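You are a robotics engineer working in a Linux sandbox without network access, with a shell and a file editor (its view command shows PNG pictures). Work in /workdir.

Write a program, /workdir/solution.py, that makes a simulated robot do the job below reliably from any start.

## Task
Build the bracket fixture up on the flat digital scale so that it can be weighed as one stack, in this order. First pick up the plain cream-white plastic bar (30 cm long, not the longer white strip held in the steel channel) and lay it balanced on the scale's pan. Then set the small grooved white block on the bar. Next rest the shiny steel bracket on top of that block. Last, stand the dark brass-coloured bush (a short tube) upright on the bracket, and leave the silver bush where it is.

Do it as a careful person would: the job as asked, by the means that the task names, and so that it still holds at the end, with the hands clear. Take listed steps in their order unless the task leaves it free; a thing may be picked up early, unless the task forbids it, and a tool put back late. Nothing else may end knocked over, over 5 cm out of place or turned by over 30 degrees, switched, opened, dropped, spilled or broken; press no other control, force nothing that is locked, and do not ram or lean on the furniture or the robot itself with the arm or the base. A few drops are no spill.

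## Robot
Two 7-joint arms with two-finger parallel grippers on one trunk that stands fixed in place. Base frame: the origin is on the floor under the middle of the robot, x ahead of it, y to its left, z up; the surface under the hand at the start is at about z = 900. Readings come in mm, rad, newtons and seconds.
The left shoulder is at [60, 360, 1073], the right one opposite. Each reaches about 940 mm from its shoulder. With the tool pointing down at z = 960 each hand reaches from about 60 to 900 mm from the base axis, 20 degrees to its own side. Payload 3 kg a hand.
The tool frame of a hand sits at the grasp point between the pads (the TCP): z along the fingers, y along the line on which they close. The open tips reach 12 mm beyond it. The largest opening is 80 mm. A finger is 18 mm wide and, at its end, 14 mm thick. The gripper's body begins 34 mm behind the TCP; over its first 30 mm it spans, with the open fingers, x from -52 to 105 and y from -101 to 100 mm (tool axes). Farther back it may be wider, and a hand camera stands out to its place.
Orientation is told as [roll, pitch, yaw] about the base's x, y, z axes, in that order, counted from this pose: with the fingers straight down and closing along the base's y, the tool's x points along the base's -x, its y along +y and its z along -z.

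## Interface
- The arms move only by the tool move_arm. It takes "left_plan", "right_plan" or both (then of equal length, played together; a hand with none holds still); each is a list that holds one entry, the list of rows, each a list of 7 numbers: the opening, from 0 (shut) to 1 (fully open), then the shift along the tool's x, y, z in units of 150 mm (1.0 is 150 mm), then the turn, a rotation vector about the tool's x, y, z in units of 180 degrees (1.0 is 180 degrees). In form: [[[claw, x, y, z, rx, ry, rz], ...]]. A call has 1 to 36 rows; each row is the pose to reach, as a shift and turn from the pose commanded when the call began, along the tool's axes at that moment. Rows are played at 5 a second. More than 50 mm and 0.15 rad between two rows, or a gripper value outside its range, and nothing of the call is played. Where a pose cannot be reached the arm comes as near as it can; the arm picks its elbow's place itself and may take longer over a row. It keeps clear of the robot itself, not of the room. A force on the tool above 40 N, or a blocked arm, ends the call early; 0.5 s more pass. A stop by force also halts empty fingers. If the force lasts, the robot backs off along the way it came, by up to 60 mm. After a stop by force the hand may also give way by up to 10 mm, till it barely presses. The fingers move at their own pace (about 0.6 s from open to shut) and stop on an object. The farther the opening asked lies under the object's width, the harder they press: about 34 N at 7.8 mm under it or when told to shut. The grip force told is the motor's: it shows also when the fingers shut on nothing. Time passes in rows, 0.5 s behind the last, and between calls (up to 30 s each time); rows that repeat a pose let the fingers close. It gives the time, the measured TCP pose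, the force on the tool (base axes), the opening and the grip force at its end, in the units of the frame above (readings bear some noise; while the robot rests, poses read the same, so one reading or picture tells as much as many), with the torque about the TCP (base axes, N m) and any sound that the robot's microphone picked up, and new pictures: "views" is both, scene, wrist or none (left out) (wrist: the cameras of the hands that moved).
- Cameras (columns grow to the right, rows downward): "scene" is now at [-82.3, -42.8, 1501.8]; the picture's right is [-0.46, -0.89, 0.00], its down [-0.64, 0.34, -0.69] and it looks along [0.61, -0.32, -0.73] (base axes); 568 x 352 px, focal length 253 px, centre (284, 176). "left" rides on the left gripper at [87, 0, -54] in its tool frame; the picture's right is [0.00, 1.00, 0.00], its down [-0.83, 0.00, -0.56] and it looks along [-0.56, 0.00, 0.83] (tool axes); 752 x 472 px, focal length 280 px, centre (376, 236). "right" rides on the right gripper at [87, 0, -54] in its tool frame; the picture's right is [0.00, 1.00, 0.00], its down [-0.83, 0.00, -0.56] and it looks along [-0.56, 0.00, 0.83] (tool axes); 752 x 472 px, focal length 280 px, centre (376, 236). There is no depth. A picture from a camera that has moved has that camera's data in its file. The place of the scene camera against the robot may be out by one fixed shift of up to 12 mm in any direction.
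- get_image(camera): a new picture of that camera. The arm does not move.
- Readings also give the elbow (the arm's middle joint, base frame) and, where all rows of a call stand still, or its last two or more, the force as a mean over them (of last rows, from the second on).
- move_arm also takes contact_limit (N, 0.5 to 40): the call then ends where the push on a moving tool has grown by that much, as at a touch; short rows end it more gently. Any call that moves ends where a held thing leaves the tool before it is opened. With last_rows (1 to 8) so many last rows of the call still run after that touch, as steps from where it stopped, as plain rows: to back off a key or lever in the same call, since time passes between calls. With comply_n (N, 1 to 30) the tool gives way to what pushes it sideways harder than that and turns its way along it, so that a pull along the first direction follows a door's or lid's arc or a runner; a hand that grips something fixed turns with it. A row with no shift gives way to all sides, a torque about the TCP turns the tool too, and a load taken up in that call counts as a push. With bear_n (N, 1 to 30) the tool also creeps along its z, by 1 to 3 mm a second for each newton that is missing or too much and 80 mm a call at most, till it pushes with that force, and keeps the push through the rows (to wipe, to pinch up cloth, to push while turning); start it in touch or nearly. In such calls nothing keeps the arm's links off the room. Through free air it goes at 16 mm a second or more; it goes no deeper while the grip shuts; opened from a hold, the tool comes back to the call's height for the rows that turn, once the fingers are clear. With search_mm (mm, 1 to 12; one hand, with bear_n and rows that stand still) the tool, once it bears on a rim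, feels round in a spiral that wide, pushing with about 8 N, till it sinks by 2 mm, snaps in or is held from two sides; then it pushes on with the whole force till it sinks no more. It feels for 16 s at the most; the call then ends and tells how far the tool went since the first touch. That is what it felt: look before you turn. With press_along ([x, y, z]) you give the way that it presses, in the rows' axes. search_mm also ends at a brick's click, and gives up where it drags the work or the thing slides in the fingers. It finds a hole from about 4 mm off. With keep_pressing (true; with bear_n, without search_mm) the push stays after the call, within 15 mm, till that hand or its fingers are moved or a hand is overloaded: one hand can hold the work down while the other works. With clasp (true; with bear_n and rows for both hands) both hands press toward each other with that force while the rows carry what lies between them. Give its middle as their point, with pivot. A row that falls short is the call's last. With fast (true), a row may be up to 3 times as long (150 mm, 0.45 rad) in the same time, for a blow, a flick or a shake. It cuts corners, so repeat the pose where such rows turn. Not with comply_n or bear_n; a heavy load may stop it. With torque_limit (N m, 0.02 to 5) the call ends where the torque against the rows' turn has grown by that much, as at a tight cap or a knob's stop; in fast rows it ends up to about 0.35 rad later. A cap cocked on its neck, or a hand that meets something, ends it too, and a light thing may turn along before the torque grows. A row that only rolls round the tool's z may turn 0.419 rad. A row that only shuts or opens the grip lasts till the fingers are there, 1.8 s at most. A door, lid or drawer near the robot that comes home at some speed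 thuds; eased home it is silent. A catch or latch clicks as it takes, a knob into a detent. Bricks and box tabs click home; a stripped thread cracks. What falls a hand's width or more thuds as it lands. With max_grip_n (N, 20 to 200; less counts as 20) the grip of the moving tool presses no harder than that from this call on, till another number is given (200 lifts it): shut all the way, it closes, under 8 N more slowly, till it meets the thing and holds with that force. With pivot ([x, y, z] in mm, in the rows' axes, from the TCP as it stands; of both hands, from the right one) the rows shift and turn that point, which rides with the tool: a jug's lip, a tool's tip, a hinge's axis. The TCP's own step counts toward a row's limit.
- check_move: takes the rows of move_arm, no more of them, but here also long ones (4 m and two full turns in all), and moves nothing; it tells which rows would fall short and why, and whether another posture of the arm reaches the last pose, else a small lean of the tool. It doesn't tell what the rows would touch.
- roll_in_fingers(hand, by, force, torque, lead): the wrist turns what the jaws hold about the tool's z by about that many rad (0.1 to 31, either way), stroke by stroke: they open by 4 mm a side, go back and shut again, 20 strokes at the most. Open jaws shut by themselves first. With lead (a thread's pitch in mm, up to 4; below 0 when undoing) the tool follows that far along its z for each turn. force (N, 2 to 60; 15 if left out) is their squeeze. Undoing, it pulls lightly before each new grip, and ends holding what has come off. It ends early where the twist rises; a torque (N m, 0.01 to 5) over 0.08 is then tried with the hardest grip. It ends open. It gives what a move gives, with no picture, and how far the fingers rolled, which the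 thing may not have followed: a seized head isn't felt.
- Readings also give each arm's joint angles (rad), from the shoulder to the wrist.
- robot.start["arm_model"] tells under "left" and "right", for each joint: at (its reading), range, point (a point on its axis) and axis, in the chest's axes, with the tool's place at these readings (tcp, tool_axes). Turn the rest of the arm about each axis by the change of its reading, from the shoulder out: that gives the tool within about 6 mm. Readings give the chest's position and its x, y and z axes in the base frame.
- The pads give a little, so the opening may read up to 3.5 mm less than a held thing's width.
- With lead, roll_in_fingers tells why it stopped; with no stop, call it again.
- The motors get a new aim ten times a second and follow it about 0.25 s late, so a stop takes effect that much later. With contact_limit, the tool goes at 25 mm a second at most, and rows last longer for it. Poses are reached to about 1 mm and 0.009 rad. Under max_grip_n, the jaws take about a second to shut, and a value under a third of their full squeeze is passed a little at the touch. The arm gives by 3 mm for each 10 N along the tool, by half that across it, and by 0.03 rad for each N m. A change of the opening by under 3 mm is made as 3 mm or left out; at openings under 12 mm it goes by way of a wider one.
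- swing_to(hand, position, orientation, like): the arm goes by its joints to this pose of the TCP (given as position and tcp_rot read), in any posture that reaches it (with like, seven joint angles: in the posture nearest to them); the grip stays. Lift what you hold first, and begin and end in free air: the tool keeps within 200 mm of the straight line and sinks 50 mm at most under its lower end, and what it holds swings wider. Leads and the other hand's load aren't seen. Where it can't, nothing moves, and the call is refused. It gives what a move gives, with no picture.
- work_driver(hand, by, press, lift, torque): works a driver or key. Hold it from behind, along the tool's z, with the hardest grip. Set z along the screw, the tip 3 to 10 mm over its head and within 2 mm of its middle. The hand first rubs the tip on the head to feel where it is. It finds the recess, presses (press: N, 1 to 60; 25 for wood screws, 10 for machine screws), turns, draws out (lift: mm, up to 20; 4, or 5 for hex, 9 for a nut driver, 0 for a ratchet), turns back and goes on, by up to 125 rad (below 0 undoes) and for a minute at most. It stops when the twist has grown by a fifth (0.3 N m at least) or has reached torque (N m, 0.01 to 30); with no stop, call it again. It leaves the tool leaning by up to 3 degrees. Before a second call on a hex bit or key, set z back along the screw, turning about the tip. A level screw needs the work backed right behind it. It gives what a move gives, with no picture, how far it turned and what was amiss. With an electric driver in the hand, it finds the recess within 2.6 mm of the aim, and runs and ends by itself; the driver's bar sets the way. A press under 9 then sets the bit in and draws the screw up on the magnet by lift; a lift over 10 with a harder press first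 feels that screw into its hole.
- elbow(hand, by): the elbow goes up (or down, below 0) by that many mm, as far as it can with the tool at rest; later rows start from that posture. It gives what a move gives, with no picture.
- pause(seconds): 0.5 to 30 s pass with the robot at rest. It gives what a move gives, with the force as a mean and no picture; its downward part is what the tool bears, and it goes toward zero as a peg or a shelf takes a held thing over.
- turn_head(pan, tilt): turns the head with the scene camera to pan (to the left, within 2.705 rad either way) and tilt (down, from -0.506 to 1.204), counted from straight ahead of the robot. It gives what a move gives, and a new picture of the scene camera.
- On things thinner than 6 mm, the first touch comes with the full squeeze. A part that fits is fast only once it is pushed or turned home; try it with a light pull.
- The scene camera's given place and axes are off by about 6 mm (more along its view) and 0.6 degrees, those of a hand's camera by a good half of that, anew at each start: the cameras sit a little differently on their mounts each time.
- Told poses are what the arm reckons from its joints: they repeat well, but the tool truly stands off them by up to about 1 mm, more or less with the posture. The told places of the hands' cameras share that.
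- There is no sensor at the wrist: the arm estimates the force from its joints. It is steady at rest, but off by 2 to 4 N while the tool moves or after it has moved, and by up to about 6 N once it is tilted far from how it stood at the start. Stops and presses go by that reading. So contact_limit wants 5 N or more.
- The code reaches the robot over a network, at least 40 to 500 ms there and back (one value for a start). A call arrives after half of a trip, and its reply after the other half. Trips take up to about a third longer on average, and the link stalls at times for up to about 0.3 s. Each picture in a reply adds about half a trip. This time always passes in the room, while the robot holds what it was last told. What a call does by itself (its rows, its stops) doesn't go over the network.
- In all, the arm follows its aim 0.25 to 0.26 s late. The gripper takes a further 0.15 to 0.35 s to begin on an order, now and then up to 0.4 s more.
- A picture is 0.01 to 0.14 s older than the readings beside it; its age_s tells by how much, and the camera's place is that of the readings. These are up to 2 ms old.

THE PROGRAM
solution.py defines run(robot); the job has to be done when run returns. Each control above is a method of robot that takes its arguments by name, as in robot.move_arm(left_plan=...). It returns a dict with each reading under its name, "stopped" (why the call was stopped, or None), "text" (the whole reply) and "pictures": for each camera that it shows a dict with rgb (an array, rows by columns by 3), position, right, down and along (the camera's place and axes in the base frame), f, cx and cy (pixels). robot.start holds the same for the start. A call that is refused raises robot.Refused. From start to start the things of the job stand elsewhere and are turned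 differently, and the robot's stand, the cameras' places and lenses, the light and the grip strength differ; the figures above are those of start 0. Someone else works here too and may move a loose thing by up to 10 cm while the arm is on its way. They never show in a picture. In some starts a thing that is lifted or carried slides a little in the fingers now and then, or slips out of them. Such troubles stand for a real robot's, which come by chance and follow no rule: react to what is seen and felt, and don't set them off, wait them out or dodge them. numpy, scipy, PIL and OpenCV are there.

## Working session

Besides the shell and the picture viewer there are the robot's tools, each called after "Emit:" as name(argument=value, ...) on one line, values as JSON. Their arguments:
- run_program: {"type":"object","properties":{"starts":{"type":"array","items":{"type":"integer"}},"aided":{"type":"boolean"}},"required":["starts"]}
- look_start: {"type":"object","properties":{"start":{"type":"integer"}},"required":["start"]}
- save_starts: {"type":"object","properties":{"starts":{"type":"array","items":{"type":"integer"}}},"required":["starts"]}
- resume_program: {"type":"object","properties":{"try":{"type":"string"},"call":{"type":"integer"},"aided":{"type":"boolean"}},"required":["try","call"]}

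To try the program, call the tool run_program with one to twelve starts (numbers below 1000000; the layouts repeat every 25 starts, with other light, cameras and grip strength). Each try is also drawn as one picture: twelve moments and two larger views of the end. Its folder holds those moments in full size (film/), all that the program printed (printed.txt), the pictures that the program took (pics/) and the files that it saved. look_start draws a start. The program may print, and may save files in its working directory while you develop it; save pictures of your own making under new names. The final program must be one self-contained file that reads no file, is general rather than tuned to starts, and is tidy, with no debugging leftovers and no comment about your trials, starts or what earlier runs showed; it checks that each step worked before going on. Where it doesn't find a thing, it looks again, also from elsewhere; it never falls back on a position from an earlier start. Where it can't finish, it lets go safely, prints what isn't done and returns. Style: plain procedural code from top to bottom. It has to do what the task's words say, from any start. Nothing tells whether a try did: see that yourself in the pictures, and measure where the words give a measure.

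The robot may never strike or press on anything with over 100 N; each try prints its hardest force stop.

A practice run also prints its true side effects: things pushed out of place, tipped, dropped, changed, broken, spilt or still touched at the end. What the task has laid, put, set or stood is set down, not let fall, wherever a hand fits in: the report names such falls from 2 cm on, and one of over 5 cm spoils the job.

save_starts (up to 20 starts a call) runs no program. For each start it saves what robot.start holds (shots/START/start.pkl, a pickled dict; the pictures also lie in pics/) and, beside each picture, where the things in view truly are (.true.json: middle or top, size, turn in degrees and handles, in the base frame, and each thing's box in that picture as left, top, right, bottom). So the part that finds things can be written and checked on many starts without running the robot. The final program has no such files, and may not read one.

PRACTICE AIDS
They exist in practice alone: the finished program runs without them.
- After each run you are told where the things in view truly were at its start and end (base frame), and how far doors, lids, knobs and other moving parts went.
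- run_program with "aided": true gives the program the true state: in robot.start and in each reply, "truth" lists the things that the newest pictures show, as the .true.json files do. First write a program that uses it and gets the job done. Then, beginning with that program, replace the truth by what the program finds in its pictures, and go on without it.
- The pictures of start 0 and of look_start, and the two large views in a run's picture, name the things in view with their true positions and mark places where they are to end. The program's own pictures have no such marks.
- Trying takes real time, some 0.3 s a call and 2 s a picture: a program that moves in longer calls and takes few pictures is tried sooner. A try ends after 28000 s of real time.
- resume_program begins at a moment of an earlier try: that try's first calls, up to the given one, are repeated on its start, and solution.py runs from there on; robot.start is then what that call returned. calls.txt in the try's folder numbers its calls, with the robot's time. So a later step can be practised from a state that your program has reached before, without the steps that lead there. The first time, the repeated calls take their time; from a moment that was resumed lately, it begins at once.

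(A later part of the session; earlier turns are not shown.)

```bash
cd /workdir && cat dev/p1.py
```

```text
"""Stack the bar, the grooved block, the bracket and the brass bush on the scale.

Lengths are in mm and angles in rad. A pose is a 4 x 4 matrix in the base frame.
A thing's own frame has its origin in the middle of its underside and x along its length.
"""
import cv2
import numpy as np
from scipy import ndimage
from scipy.spatial.transform import Rotation

HANDS = ("left", "right")
STACK = ("scale", "bar", "block", "bracket", "bush")
BENCH = 900.0
UP = np.array([0.0, 0.0, 1.0])
DOWN = np.diag([-1.0, 1.0, -1.0, 1.0])
RANDOM = np.random.default_rng(0)


class Trouble(Exception):
    """A step didn't work."""


# ---------------------------------------------------------------- geometry

def frames(numbers):
    """Poses from rows of x, y, z, yaw, roll and pitch."""
    numbers = np.array(numbers, float)
    poses = np.tile(np.eye(4), (len(numbers), 1, 1))
    poses[:, :3, :3] = Rotation.from_euler("ZXY", numbers[:, 3:]).as_matrix()
    poses[:, :3, 3] = numbers[:, :3]
    return poses


def frame(position=(0, 0, 0), yaw=0.0, roll=0.0, pitch=0.0):
    return frames([[*position, yaw, roll, pitch]])[0]


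def raised(pose, height):
    return frame((0, 0, height)) @ pose


def apply(pose, points):
    """Points (n, 3) moved by a pose or by a stack of poses."""
    return np.asarray(points, float) @ np.swapaxes(pose[..., :3, :3], -1, -2) + pose[..., None, :3, 3]


def inverse(pose):
    return np.linalg.inv(pose)


def wrap(angle):
    return (angle + np.pi) % (2 * np.pi) - np.pi


def heading(pose):
    return np.arctan2(-pose[..., 0, 1], pose[..., 1, 1])


def tilt(pose):
    return np.arccos(np.clip(pose[..., 2, 2], -1, 1))


def length(vectors):
    return np.linalg.norm(vectors, axis=-1)


def unit(vectors):
    return vectors / (length(vectors)[..., None] + 1e-9)


def ramp(values, low, high):
    return np.clip((values - low) / (high - low), 0, 1)


def beyond(values, limit):
    return np.maximum(values - limit, 0)


def grid(xs, ys, zs):
    return np.stack(np.meshgrid(xs, ys, zs, indexing="ij"), -1).reshape(-1, 3).astype(float)


def rectangle(x0, x1, y0, y1, z):
    return [(x0, y0, z), (x1, y0, z), (x1, y1, z), (x0, y1, z), (x0, y0, z)]


def sides(half_x, half_y, corner, z):
    """The four straight sides of a rectangle with round corners."""
    a, b = half_x - corner, half_y - corner
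    return [[(-a, s * half_y, z), (a, s * half_y, z)] for s in (-1, 1)] + \
           [[(s * half_x, -b, z), (s * half_x, b, z)] for s in (-1, 1)]


def circle(x, y, z, radius, count=20):
    turn = np.linspace(0, 2 * np.pi, count + 1)
    return np.stack([x + radius * np.cos(turn), y + radius * np.sin(turn), np.full(count + 1, z)], 1)


# ---------------------------------------------------------------- what the things look like

def shape(size, lines, spacing, cue=None, inside=(), outside=(), turn=np.pi, needs=(0.25, 0.3)):
    """A thing's box, points along its edges, and points where its cue should and shouldn't show.

    turn: how far it is worth turning either way in a search. needs: the least edge and cue scores of a find.
    """
    points, tangents = [], []
    for line in lines:
        line = np.array(line, float)
        run = np.r_[0, np.cumsum(length(np.diff(line, axis=0)))]
        count = max(1, round(run[-1] / spacing))
        at = (np.arange(count) + 0.5) * run[-1] / count
        points.append(np.stack([np.interp(at, run, line[:, k]) for k in range(3)], 1))
        tangents.append(unit(np.diff(line, axis=0))[np.searchsorted(run, at) - 1])
    marks = np.array([*inside, *outside], float).reshape(-1, 3)
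    weights = np.array([1 / len(inside) for _ in inside] + [-1 / len(outside) for _ in outside])
    return {"size": np.array(size, float), "corners": grid((-0.5, 0.5), (-0.5, 0.5), (0, 1)) * size,
            "points": np.vstack(points), "tangents": np.vstack(tangents),
            "cue": cue, "marks": marks, "weights": weights, "turn": turn, "needs": needs}


FINGER_EDGES = [[(10.5, 64.75, -29), (10.5, 64.78, -23.64), (9, 55.29, -6.61)],
                [(9, 53.9, -6.61), (9, 53.68, 8.78), (9, 40, 8.79)],
                [(9, 48.62, 8.38), (9, 48.73, -6.38)],
                [(9, 47.67, -6.53), (-9, 47.54, -6.69), (-10, 55.82, -21.72)]]
FINGERS = shape((18, 130, 46), [np.array(line) * (1, s, 1) for line in FINGER_EDGES for s in (-1, 1)], 2.5)

BRACKET_EDGES = [
    [(-79, 23, 25), (-71, 27.5, 26), (-49, 27.5, 27), (-45, 25, 24), (-40, 27.7, 18), (-18, 27.7, 18),
     (-12, 25, 18), (-8, 28, 19), (0, 32.7, 30), (9, 32.7, 33.5), (19, 32.7, 30), (27, 32.7, 23),
     (30, 32.5, 21), (36, 27, 21), (47, 23.5, 20.5), (55, 25.5, 21), (60, 29.5, 23), (77, 29.7, 23)],
    [(-78, -23.5, 25), (-68, -26.5, 25.5), (-52, -26.5, 26), (-47, -24.5, 26), (-42, -26, 23),
     (-34, -21.5, 18), (-26, -18.5, 18.5), (-20, -19.5, 19), (-13, -18.5, 19), (-6, -22.5, 20),
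     (1, -31, 27), (6, -29.5, 27), (12, -31.5, 27), (30, -31.5, 27), (35, -29.5, 27), (40, -31, 26)],
    [(40, -29, 2), (49, -12, 2), (83, 11, 2), (83, 25, 2)],
    [(-83.5, 19, 1), (-83.5, -16, 1), (-75, -22, 2), (-60, -24, 2), (-45, -22, 2), (-25, -15, 2),
     (-14, -15, 2), (0, -27, 2), (38, -28.5, 2)],
    circle(15, 0, 1.5, 5)]
BUSH_ARCH = [(14.5 * np.cos(a), 15 + 14.5 * np.sin(a)) for a in np.linspace(0, np.pi, 9)]

BUSH_TOP = [circle(0, 0, 34.5, 14.7), circle(0, 0, 34.5, 8.2)]
BUSH_MARKS = circle(0, 0, 35, 11.5, 12)[1:], circle(0, 0, 17, 30, 12)[1:]

SHAPES = {
    "bar": shape((300, 99, 22), sides(149, 48.5, 8, 21), 10, "white",
                 grid(np.linspace(-140, 140, 8), (-40, 0, 40), [22]),
                 [*grid(np.linspace(-140, 140, 8), (-70, 70), [22]), *grid((-172, 172), (-35, 0, 35), [22])],
                 np.pi / 2),
    "bin": shape((240, 152, 125), [[(-75, s * 73, 125), (115, s * 73, 125)] for s in (-1, 1)]
                 + [[(x, -70, 125), (x, 70, 125)] for x in (108, 117)], 10, "red",
                 grid((-70, 60, 85, 105), (-60, 0, 60), [125]),
                 [*grid([140], (-50, 0, 50), [125]), *grid((-70, 60, 100), (-100, 100), [125])], np.pi / 3),
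    "scale": shape((220, 170, 18), sides(110, 85, 18, 18) + 3 * [rectangle(-100, -74, -31, 31, 18)], 10, "white",
                   grid((-96, -78), (-26, -18, 18, 26), [18]),
                   [*grid((-105, -66), (-25, 0, 25), [18]), *grid([-87], (-40, 40, 65), [18])], np.pi / 3),
    "block": shape((100, 60, 26), [rectangle(-49.7, 49.7, s * 12.3, s * 29.7, 25.5) for s in (-1, 1)], 5, "white",
                   grid((-42, -14, 14, 42), (-21, 21), [26]),
                   [*grid((-40, 0, 40), (-48, 48), [26]), *grid((-68, 68), (-20, 20), [26])], np.pi / 2),
    "bush": shape((30, 30, 35), BUSH_TOP, 3.5, "brass", *BUSH_MARKS, 0.0),
    "silver bush": shape((30, 30, 35), BUSH_TOP, 3.5, "odd", *BUSH_MARKS, 0.0),
    "bracket": shape((167, 66, 34), BRACKET_EDGES, 4, "busy",
                     [*BRACKET_EDGES[0], *BRACKET_EDGES[1]],
                     [*grid((-70, -25, 20, 65), (-60, 60), [10]), *grid((-110, 110), (-15, 15), [10])],
                     needs=(0.2, 0.15)),
}
LYING_BUSH = shape((35, 30, 30), [[(x, y, z) for y, z in BUSH_ARCH] for x in (-17.2, 17.2)]
                   + [[(-16, y, 15), (16, y, 15)] for y in (-15, 15)], 3.5, "brass",
                   [(x, y, z) for x in (-13, 0, 13) for y, z in BUSH_ARCH[2:7]],
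                   circle(0, 0, 15, 32, 12)[1:], np.pi / 2)
BAR_ENDS = shape((300, 99, 22), [line for x in (-1, 1) for line in (
    [(150 * x, -38, 0.5), (150 * x, 38, 0.5)], *2 * [[(146 * x, y, 2), (146 * x, y, 14)] for y in (-47.5, 47.5)])], 3)
PAN = frame((18, 0, 18))
TARE_KEY = (-86, -55, 18)
BUSH_SEAT = frame((15, 0, 2))


# ---------------------------------------------------------------- pictures

def slopes(grey):
    return [cv2.Sobel(grey, cv2.CV_32F, dx, 1 - dx, scale=1 / 8) for dx in (1, 0)]


def edge_field(grey):
    """Edge strength (0 to 1) times the cosine and sine of twice the edge normal's angle."""
    gx, gy = slopes(grey)
    gain = 1 / (gx * gx + gy * gy + 0.025 ** 2)
    return np.dstack([(gx * gx - gy * gy) * gain, 2 * gx * gy * gain])


def blur(image, width):
    return cv2.GaussianBlur(image, (0, 0), width)


def make_view(picture, tool, opening, lens):
    """A hand camera's picture with its corrected pose, its edges, its cues and what the fingers leave free."""
    camera = np.eye(4)
    camera[:3] = np.column_stack([picture[key] for key in ("right", "down", "along", "position")])
    camera[:3, 3] += tool[:3, :3] @ lens["shift"]
    rgb = blur(picture["rgb"].astype(np.float32), 0.7) / lens["bench"].astype(np.float32)
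    light = rgb.mean(2)
    grey = np.sqrt(light)
    tint = blur(rgb, 1.0) / (light[..., None] + 0.15)
    red, green, blue = np.moveaxis(tint, 2, 0)
    busy = ramp(blur(np.hypot(*slopes(grey)), 2.5), 0.015, 0.035)
    view = {"camera": camera, "tool": tool, "f": picture["f"], "centre": np.array([picture["cx"], picture["cy"]]) - 0.5,
            "rgb": rgb, "grey": grey, "busy": busy, "free": np.ones(grey.shape, np.float32),
            "edges": [blur(edge_field(grey), width) * gain for width, gain in ((3.5, 2.0), (1.2, 1.0))],
            "white": ramp(light, 1.35, 1.8) * ramp(np.abs(red - blue), 0.5, 0.3),
            "red": ramp(red - green, 0.3, 0.6) * ramp(green - blue, 0.4, 0.2),
            "brass": ramp(np.minimum(red, green) - blue, 0.06, 0.22) * ramp(np.abs(red - green), 0.4, 0.25),
            "odd": np.maximum.reduce([busy, ramp(np.abs(np.log(light + 0.001)), 0.45, 0.65),
                                      ramp(np.ptp(tint, axis=2), 0.15, 0.25)])}
    view["free"][-14:] = 0
    y = opening / 2
    for side in (-1, 1):
        for part in (grid((-10, 10), (y - 3, y + 15), (-8, 10)),
                     np.vstack([grid((-10, 10), (y + 6, y + 16), [-6]), grid((-11, 12), (y + 4, y + 27), (-22, -36))])):
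            view = hide(view, apply(tool, part * (1, side, 1)))
    return view


def project(view, points):
    local = (points - view["camera"][:3, 3]) @ view["camera"][:3, :3]
    pixels = view["centre"] + view["f"] * local[..., :2] / np.maximum(local[..., 2:], 1.0)
    return np.clip(pixels, -5000, 5000).astype(np.float32)


def hide(view, corners):
    """The view without what lies behind the hull of some corners."""
    hull = cv2.convexHull(np.round(project(view, corners)).astype(np.int32))
    return {**view, "free": cv2.fillConvexPoly(view["free"].copy(), hull, 0)}


def sample(image, pixels):
    return cv2.remap(image, pixels, None, cv2.INTER_LINEAR, borderMode=cv2.BORDER_CONSTANT)


def match(views, form, poses, sharp=True):
    """How well a shape shows at each of some poses: by its edges, and by its cue."""
    edge, edge_seen = np.zeros(len(poses)), np.full(len(poses), 0.3)
    cue, cue_seen = np.zeros(len(poses)), np.full(len(poses), 0.3)
    points, ahead, marks = (apply(poses, p) for p in (form["points"], form["points"] + form["tangents"], form["marks"]))
    for view in views:
        pixels = project(view, points)
        dx, dy = np.moveaxis(unit(project(view, ahead) - pixels), 2, 0)
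        field, free = sample(view["edges"][sharp], pixels), sample(view["free"], pixels)
        edge += np.mean(free * (field[..., 0] * (dy * dy - dx * dx) - field[..., 1] * 2 * dx * dy), 1)
        edge_seen += free.mean(1)
        if form["cue"]:
            pixels = project(view, marks)
            free = sample(view["free"], pixels)
            cue += (free * (sample(view[form["cue"]], pixels) - 0.5)) @ form["weights"]
            cue_seen += free @ np.abs(form["weights"]) / 2
    return edge / edge_seen, cue / cue_seen


def refine(views, form, guess, spread, axes=np.eye(3), trust=0.0):
    """The best pose near a guess, with its scores.

    spread: how far it may be shifted along and turned about the axes. trust: what each mm off the guess costs.
    """
    pose, pivot = guess, np.array([0, 0, form["size"][2] / 2])
    for step, scale in enumerate(np.geomspace(1, 0.02, 16)):
        change = RANDOM.normal(size=(160, 6)) * spread * scale
        change[0] = 0
        poses = np.tile(pose, (len(change), 1, 1))
        poses[:, :3, :3] = Rotation.from_rotvec(change[:, 3:] @ axes.T).as_matrix() @ pose[:3, :3]
        poses[:, :3, 3] += change[:, :3] @ axes.T + pose[:3, :3] @ pivot - poses[:, :3, :3] @ pivot
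        edge, cue = match(views, form, poses, sharp=step >= 4)
        away = length(apply(poses - guess, form["corners"])).mean(1)
        best = np.argmax(edge + (0 if trust else 0.4) * cue - trust * away)
        pose = poses[best]
    return pose, edge[best], cue[best]


def from_above(views, key, xs, ys, z):
    """Each view's layer `key` laid on the level plane at z, and where the view covers that plane."""
    plane = grid(xs, ys, [z]).reshape(len(xs), len(ys), 3)
    for view in views:
        pixels = project(view, plane)
        yield sample(view[key], pixels), cv2.erode(sample(view["free"], pixels), np.ones((3, 3)))


def search(views, form, area, level, count=3):
    """The likeliest places of a shape that stands at height `level` within area (x0, x1, y0, y1)."""
    cell = 3.0 if form["size"][0] > 50 else 2.0
    everything = np.vstack([form["points"], form["marks"]])
    reach = int(length(everything[:, :2]).max() / cell) + 2
    xs, ys = (np.arange(low - reach * cell, high + reach * cell, cell) for low, high in (area[:2], area[2:]))
    heights = np.round(everything[:, 2] / 7)
    layers = {}
    for key in np.unique(heights):
        z = level + everything[heights == key, 2].mean()
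        total, seen = np.zeros((len(xs), len(ys), 3), np.float32), 0.5
        for grey, free in from_above(views, "grey", xs, ys, z):
            total[..., :2] += edge_field(grey * 0.7) * free[..., None]
            seen = seen + free
        if form["cue"]:
            total[..., 2] = sum((cue - 0.5) * free for cue, free in from_above(views, form["cue"], xs, ys, z))
        layers[key] = blur(total / seen[..., None], 0.8)
    yaws = np.linspace(-form["turn"], form["turn"], max(1, int(form["turn"] * reach / 1.1)), endpoint=False)
    scores = []
    for yaw in yaws:
        turn = frame(yaw=yaw)
        dx, dy = unit(apply(turn, form["tangents"])[:, :2]).T
        weights = np.zeros((len(everything), 3))
        weights[:len(dx), :2] = np.stack([dx * dx - dy * dy, -2 * dx * dy], 1) / len(dx)
        weights[len(dx):, 2] = 0.4 * form["weights"]
        cells = np.round(apply(turn, everything)[:, :2] / cell).astype(int) + reach
        score = 0
        for key, layer in layers.items():
            stamp = np.zeros((2 * reach + 1, 2 * reach + 1, 3), np.float32)
            np.add.at(stamp, tuple(cells[heights == key].T), weights[heights == key])
            score = score + cv2.matchTemplate(layer, stamp, cv2.TM_CCORR)
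        scores.append(score)
    scores = np.array(scores)
    peaks = np.argwhere(scores == ndimage.maximum_filter(scores, (max(1, len(yaws) // 4), 11, 11), mode="wrap"))
    peaks = peaks[np.argsort(-scores[tuple(peaks.T)])[:count]]
    return [frame((xs[i + reach], ys[j + reach], level), yaws[k]) for k, i, j in peaks]


def calibrate(shots):
    """A hand camera's bench colour, and its shift on its mount, from where its open fingers show."""
    lens = {"shift": np.zeros(3), "bench": np.full(3, 90.0)}
    views = [make_view(picture, tool, 80, lens) for picture, tool in shots]
    colours = np.vstack([colour[free > 0.5] for colour, free in
                         from_above(views, "rgb", np.arange(400, 850, 10), np.arange(-300, 600, 10), BENCH)])
    lens["bench"] = lens["bench"] * np.median(colours, 0)
    for view in views:
        view["camera"] = inverse(view["tool"]) @ view["camera"]
        view["free"][:] = 1
    guesses = frames(np.pad(grid(*[np.arange(-13.5, 14, 1.5)] * 3), ((0, 0), (0, 3))))
    guess = guesses[np.argmax(match(views, FINGERS, guesses, sharp=False)[0])]
    lens["shift"] = -refine(views, FINGERS, guess, [1.5, 1.5, 1.5, 0, 0, 0])[0][:3, 3]
    return lens
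```

```bash
cd /workdir && cat dev/p2.py
```

```text
# ---------------------------------------------------------------- the room

MAP_X, MAP_Y = np.arange(150, 1150, 5.0), np.arange(-800, 900, 5.0)
WHOLE_BENCH = (250, 1000, -560, 650)


def corners(job, name):
    return apply(job["things"][name], job["forms"][name]["corners"])


def hide_things(job, views, names):
    for name in names:
        if name in job["things"]:
            views = [hide(view, corners(job, name)) for view in views]
    return views


def beside_thing(job, name, points):
    """How far points lie outside a thing's outline, seen from above (below 0: inside)."""
    level = frame(yaw=-heading(job["things"][name]))
    box, local = apply(level, corners(job, name))[:, :2], apply(level, points)[..., :2]
    outside = np.maximum(box.min(0) - local, local - box.max(0))
    return length(beyond(outside, 0)) + np.minimum(outside.max(-1), 0)


def map_clutter(job, views):
    """Heights of and distances to whatever else stands on the bench. Long things are taken to be tall."""
    layers = list(from_above(views, "odd", MAP_X, MAP_Y, BENCH + 5))
    seen = sum(free for _, free in layers)
    odd = sum(layer * free for layer, free in layers) / (seen + 0.001)
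    patches = ndimage.label((odd < 0.2) & (seen > 0.5))[0]
    bare = patches == 1 + np.argmax(np.bincount(patches.ravel())[1:])
    outline = cv2.boxPoints(cv2.minAreaRect(cv2.findNonZero(bare.astype(np.uint8))))
    bench = cv2.fillConvexPoly(np.zeros(odd.shape, np.uint8), outline.astype(np.int32), 1)
    taken = ndimage.binary_erosion(bench, iterations=5) & (odd > 0.65)
    for name in job["things"]:
        taken &= beside_thing(job, name, grid(MAP_X, MAP_Y, [0])).reshape(odd.shape) > 16
    blobs = ndimage.label(ndimage.binary_fill_holes(taken))[0]
    spans = [0] + [5 * max(blobs[box].shape) for box in ndimage.find_objects(blobs)]
    tall = np.array(spans)[blobs] > 260
    solid = ndimage.binary_erosion(blobs, iterations=2)
    return [(BENCH + height, 5 * ndimage.distance_transform_edt(~part) - 5)
            for height, part in ((45, solid & ~tall), (130, solid & tall)) if part.any()]


def surroundings(job, points, skip=(), floor=BENCH):
    """For each obstacle that rises over the floor: how far the points are beside it, and above its top."""
    cells = [(points[..., 0] - MAP_X[0]) / 5, (points[..., 1] - MAP_Y[0]) / 5]
    found = [(ndimage.map_coordinates(distance, cells, order=1, mode="nearest"), points[..., 2] - top)
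             for top, distance in job["clutter"] if top > floor + 3]
    for name in job["things"]:
        top = corners(job, name)[:, 2].max()
        if name not in skip and top > floor + 3:
            found.append((beside_thing(job, name, points), points[..., 2] - top))
    return np.swapaxes(np.reshape(found, (len(found), 2, *points.shape[:-1])), 0, 1)


def clearance(job, points, skip=(), floor=BENCH):
    """The least distance from each set of points to an obstacle (below 0: inside one)."""
    beside, above = surroundings(job, points, skip, floor)
    gaps = np.hypot(beyond(beside, 0), beyond(above, 0)) + np.minimum(np.maximum(beside, above), 0)
    return gaps.min(axis=(0, -1), initial=100)


def tightness(gap):
    return (beyond(-gap, -22) / 7) ** 2 + 12 * ramp(gap, 5, 0)


# ---------------------------------------------------------------- the arms

SIDE = {"left": 1, "right": -1}
SHOULDER = {hand: np.array([60, 360 * SIDE[hand], 1073.0]) for hand in HANDS}
UPPER_ARM, FOREARM = 326.6, 392.8
PALM = np.vstack([grid((-22, 22), np.linspace(-101, 101, 15), (-34, -105)),
                  grid((50, 70, 88, 106), (-16, 16), (-35, -74)), grid((-52, -37), (-16, 16), (-42, -88)),
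                  circle(0, 0, -110, 46, 8), circle(0, 0, -180, 46, 8), circle(0, 0, -250, 46, 8)])


def hand_points(opening):
    y = opening / 2
    finger = np.vstack([grid((-9, 9), (y, y + 14), (12, -6)), grid((-11, 11), [y + 25], [-23])])
    return np.vstack([finger, finger * (1, -1, 1), PALM])


def arm_state(hand, tools):
    """For tool poses: the wrist's distance from the shoulder, its twist, and points under the forearm."""
    axis = tools[..., :3, 2]
    back = SHOULDER[hand] - (tools[..., :3, 3] - 207 * axis)
    reach = 88 * unit(back - axis * np.sum(back * axis, -1, keepdims=True)) - back
    stretch, along = length(reach), unit(reach)
    to_elbow = (UPPER_ARM ** 2 - FOREARM ** 2 + stretch ** 2) / (2 * stretch)
    bend = 0.6 * np.sqrt(beyond(UPPER_ARM ** 2, to_elbow ** 2))
    elbow = along * to_elbow[..., None] + unit(UP - along * along[..., 2:]) * bend[..., None]
    forearm = np.stack([SHOULDER[hand] + reach + share * (elbow - reach) - 62 * UP
                        for share in np.linspace(0, 1, 7)], -2)
    twist = wrap(heading(tools) - np.arctan2(-back[..., 1], -back[..., 0]) + SIDE[hand] * np.pi / 4)
    return stretch, twist, forearm


def strain(hand, tools):
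    """A cost that grows as tool poses come near the ends of the arm's reach and of the wrist's twist."""
    stretch, twist, _ = arm_state(hand, tools)
    return ((beyond(stretch, 640) / 28) ** 2 + beyond(stretch, 712) * 4 + (beyond(-stretch, -300) / 25) ** 2
            + (beyond(np.abs(twist), 2.45) / 0.13) ** 2)


def outline(hand, tools, body):
    return np.concatenate([apply(tools, body), arm_state(hand, tools)[2]], -2)


def pose_cost(job, hand, tools, opening, skip=(), floor=BENCH):
    points = outline(hand, tools, hand_points(opening))
    return (tightness(clearance(job, points, skip, floor)) + strain(hand, tools)
            + 10 * beyond(BENCH + 1, points[..., 2].min(-1)))


def pose_numbers(hand, tool):
    """A tool pose as x, y, z, yaw, roll and pitch, with the yaw counted the way the wrist can turn."""
    yaw, roll, pitch = Rotation.from_matrix((tool @ DOWN)[:3, :3]).as_euler("ZXY")
    out = tool[:3, 3] - 207 * tool[:3, 2] - SHOULDER[hand]
    middle = np.arctan2(out[1], out[0]) - SIDE[hand] * np.pi / 4
    return np.r_[tool[:3, 3], middle + wrap(yaw - middle), roll, pitch]


def subdivide(knots, step):
    """Rows of pose numbers through some knots, at most a step apart."""
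    rows = [knots[0]]
    for a, b in zip(knots, knots[1:]):
        count = int(np.ceil(max(length(b[:3] - a[:3]) / step, np.abs(b[3:] - a[3:]).sum() / 0.13) - 0.001))
        rows.extend(np.linspace(a, b, count + 1)[1:])
    return np.array(rows)


def line(hand, tools, step):
    return frames(subdivide([pose_numbers(hand, tool) for tool in tools], step)) @ DOWN


def route(job, hand, start, end, body, margin, skip=(), step=40):
    """A short, low path on which the points of `body` pass over every obstacle by a margin."""
    first, last = pose_numbers(hand, start), pose_numbers(hand, end)
    across = np.cross(unit(last[:3] - first[:3]), UP)
    options = []
    for share, aside in [(0.5, 0)] + [(s, a) for s in (0.25, 0.5, 0.75) for a in (-180, -90, 90, 180)]:
        via = first + share * (last - first) + np.r_[aside * across, 0, 0, 0]
        rows = subdivide([first, via, last], 20)
        rows[:, 2] = min(first[2], last[2])
        beside, above = surroundings(job, outline(hand, frames(rows) @ DOWN, body), skip)
        lift = np.where(beside < margin, margin - above, 0).max(axis=(0, -1), initial=0)
        lift[[0, -1]] = np.maximum(lift[[0, -1]], [first[2] - rows[0, 2], last[2] - rows[0, 2]])
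        lift = ndimage.maximum_filter1d(lift, 3)
        apart = np.abs(np.subtract.outer(np.arange(len(rows)), np.arange(len(rows))))
        rows[:, 2] += np.max(lift - 15 * apart, 1)
        cost = (length(np.diff(rows[:, :3], axis=0)).sum() + 0.5 * np.sum(rows[:, 2] - rows[:, 2].min())
                + 30 * strain(hand, frames(rows) @ DOWN).max())
        options.append((cost, rows))
    rows = min(options, key=lambda option: option[0])[1]
    return frames(subdivide([first, *rows[:-1:max(1, step // 20)], rows[-1], last], step)) @ DOWN


# ---------------------------------------------------------------- moving and looking

def tool_of(job, hand):
    tool = np.eye(4)
    tool[:3, :3] = Rotation.from_euler("xyz", job["reply"][hand + "_tcp_rot"]).as_matrix()
    tool[:3, 3] = job["reply"][hand + "_position"]
    return tool @ DOWN


def plans_for(job, paths):
    """The robot's rows for paths that each begin with the pose that the hand stands at."""
    plans = {}
    for hand, path in paths.items():
        steps = inverse(path[0]) @ np.array(path[1:])
        plans[hand + "_plan"] = [np.column_stack([
            np.full(len(steps), job["opening"][hand] / 80), steps[:, :3, 3] / 150,
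            Rotation.from_matrix(steps[:, :3, :3]).as_rotvec() / np.pi]).tolist()]
    return plans


def reachable(job, paths):
    count = max(len(path) for path in paths.values())
    samples = {hand: np.array(path)[np.linspace(0, len(path) - 1, min(count, 36)).round().astype(int)]
               for hand, path in paths.items()}
    return "fall short" not in job["robot"].check_move(**plans_for(job, samples))["text"]


def play(job, paths, **options):
    """Moves the hands along their paths. Returns True if a touch that was asked for stopped them."""
    count = max(len(path) for path in paths.values()) + 1
    paths = {hand: [*path, *[path[-1]] * (count - len(path))] for hand, path in paths.items()}
    for at in range(0, count - 1, 22):
        part = {hand: path[at:at + 23] for hand, path in paths.items()}
        job["reply"] = job["robot"].move_arm(**plans_for(job, part), views="none", **options)
        stopped = job["reply"]["stopped"]
        if stopped and "as much as was asked" in stopped:
            return True
        if stopped:
            raise Trouble(stopped)
        if any(length(tool_of(job, hand)[:3, 3] - path[-1][:3, 3]) > 10 for hand, path in part.items()):
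            raise Trouble("a hand fell short of its aim")
    return False


def move(job, hand, *tools, step=25, **options):
    return play(job, {hand: line(hand, [tool_of(job, hand), *tools], step)}, **options)


def free_path(job, hand, tool):
    return route(job, hand, tool_of(job, hand), tool, hand_points(job["opening"][hand]), 45)


def backed_off(tool, distance):
    return tool @ frame((0, 0, -distance))


def set_opening(job, hands, opening):
    job["opening"].update(dict.fromkeys(hands, opening))
    play(job, {hand: [tool_of(job, hand)] * 3 for hand in hands})


def park(job):
    rests = {hand: frame((330, 520 * SIDE[hand], 1200)) @ DOWN for hand in HANDS}
    paths = {hand: free_path(job, hand, rest) for hand, rest in rests.items()
             if length(tool_of(job, hand)[:3, 3] - rest[:3, 3]) > 20}
    if paths:
        play(job, paths)


def snap(job, hand):
    """A picture of a hand's camera at rest, with the tool's pose."""
    return job["robot"].get_image(camera=hand)["pictures"][hand], tool_of(job, hand)


def look(job, hand):
    return make_view(*snap(job, hand), job["reply"][hand + "_grip_width"], job["lens"][hand])


def camera_at(position, outward):
    """The tool pose that puts its camera at a position, tipped outward from straight down."""
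    return frame(position, pitch=np.radians(34 - outward)) @ DOWN @ frame((-87, 0, 54))
```

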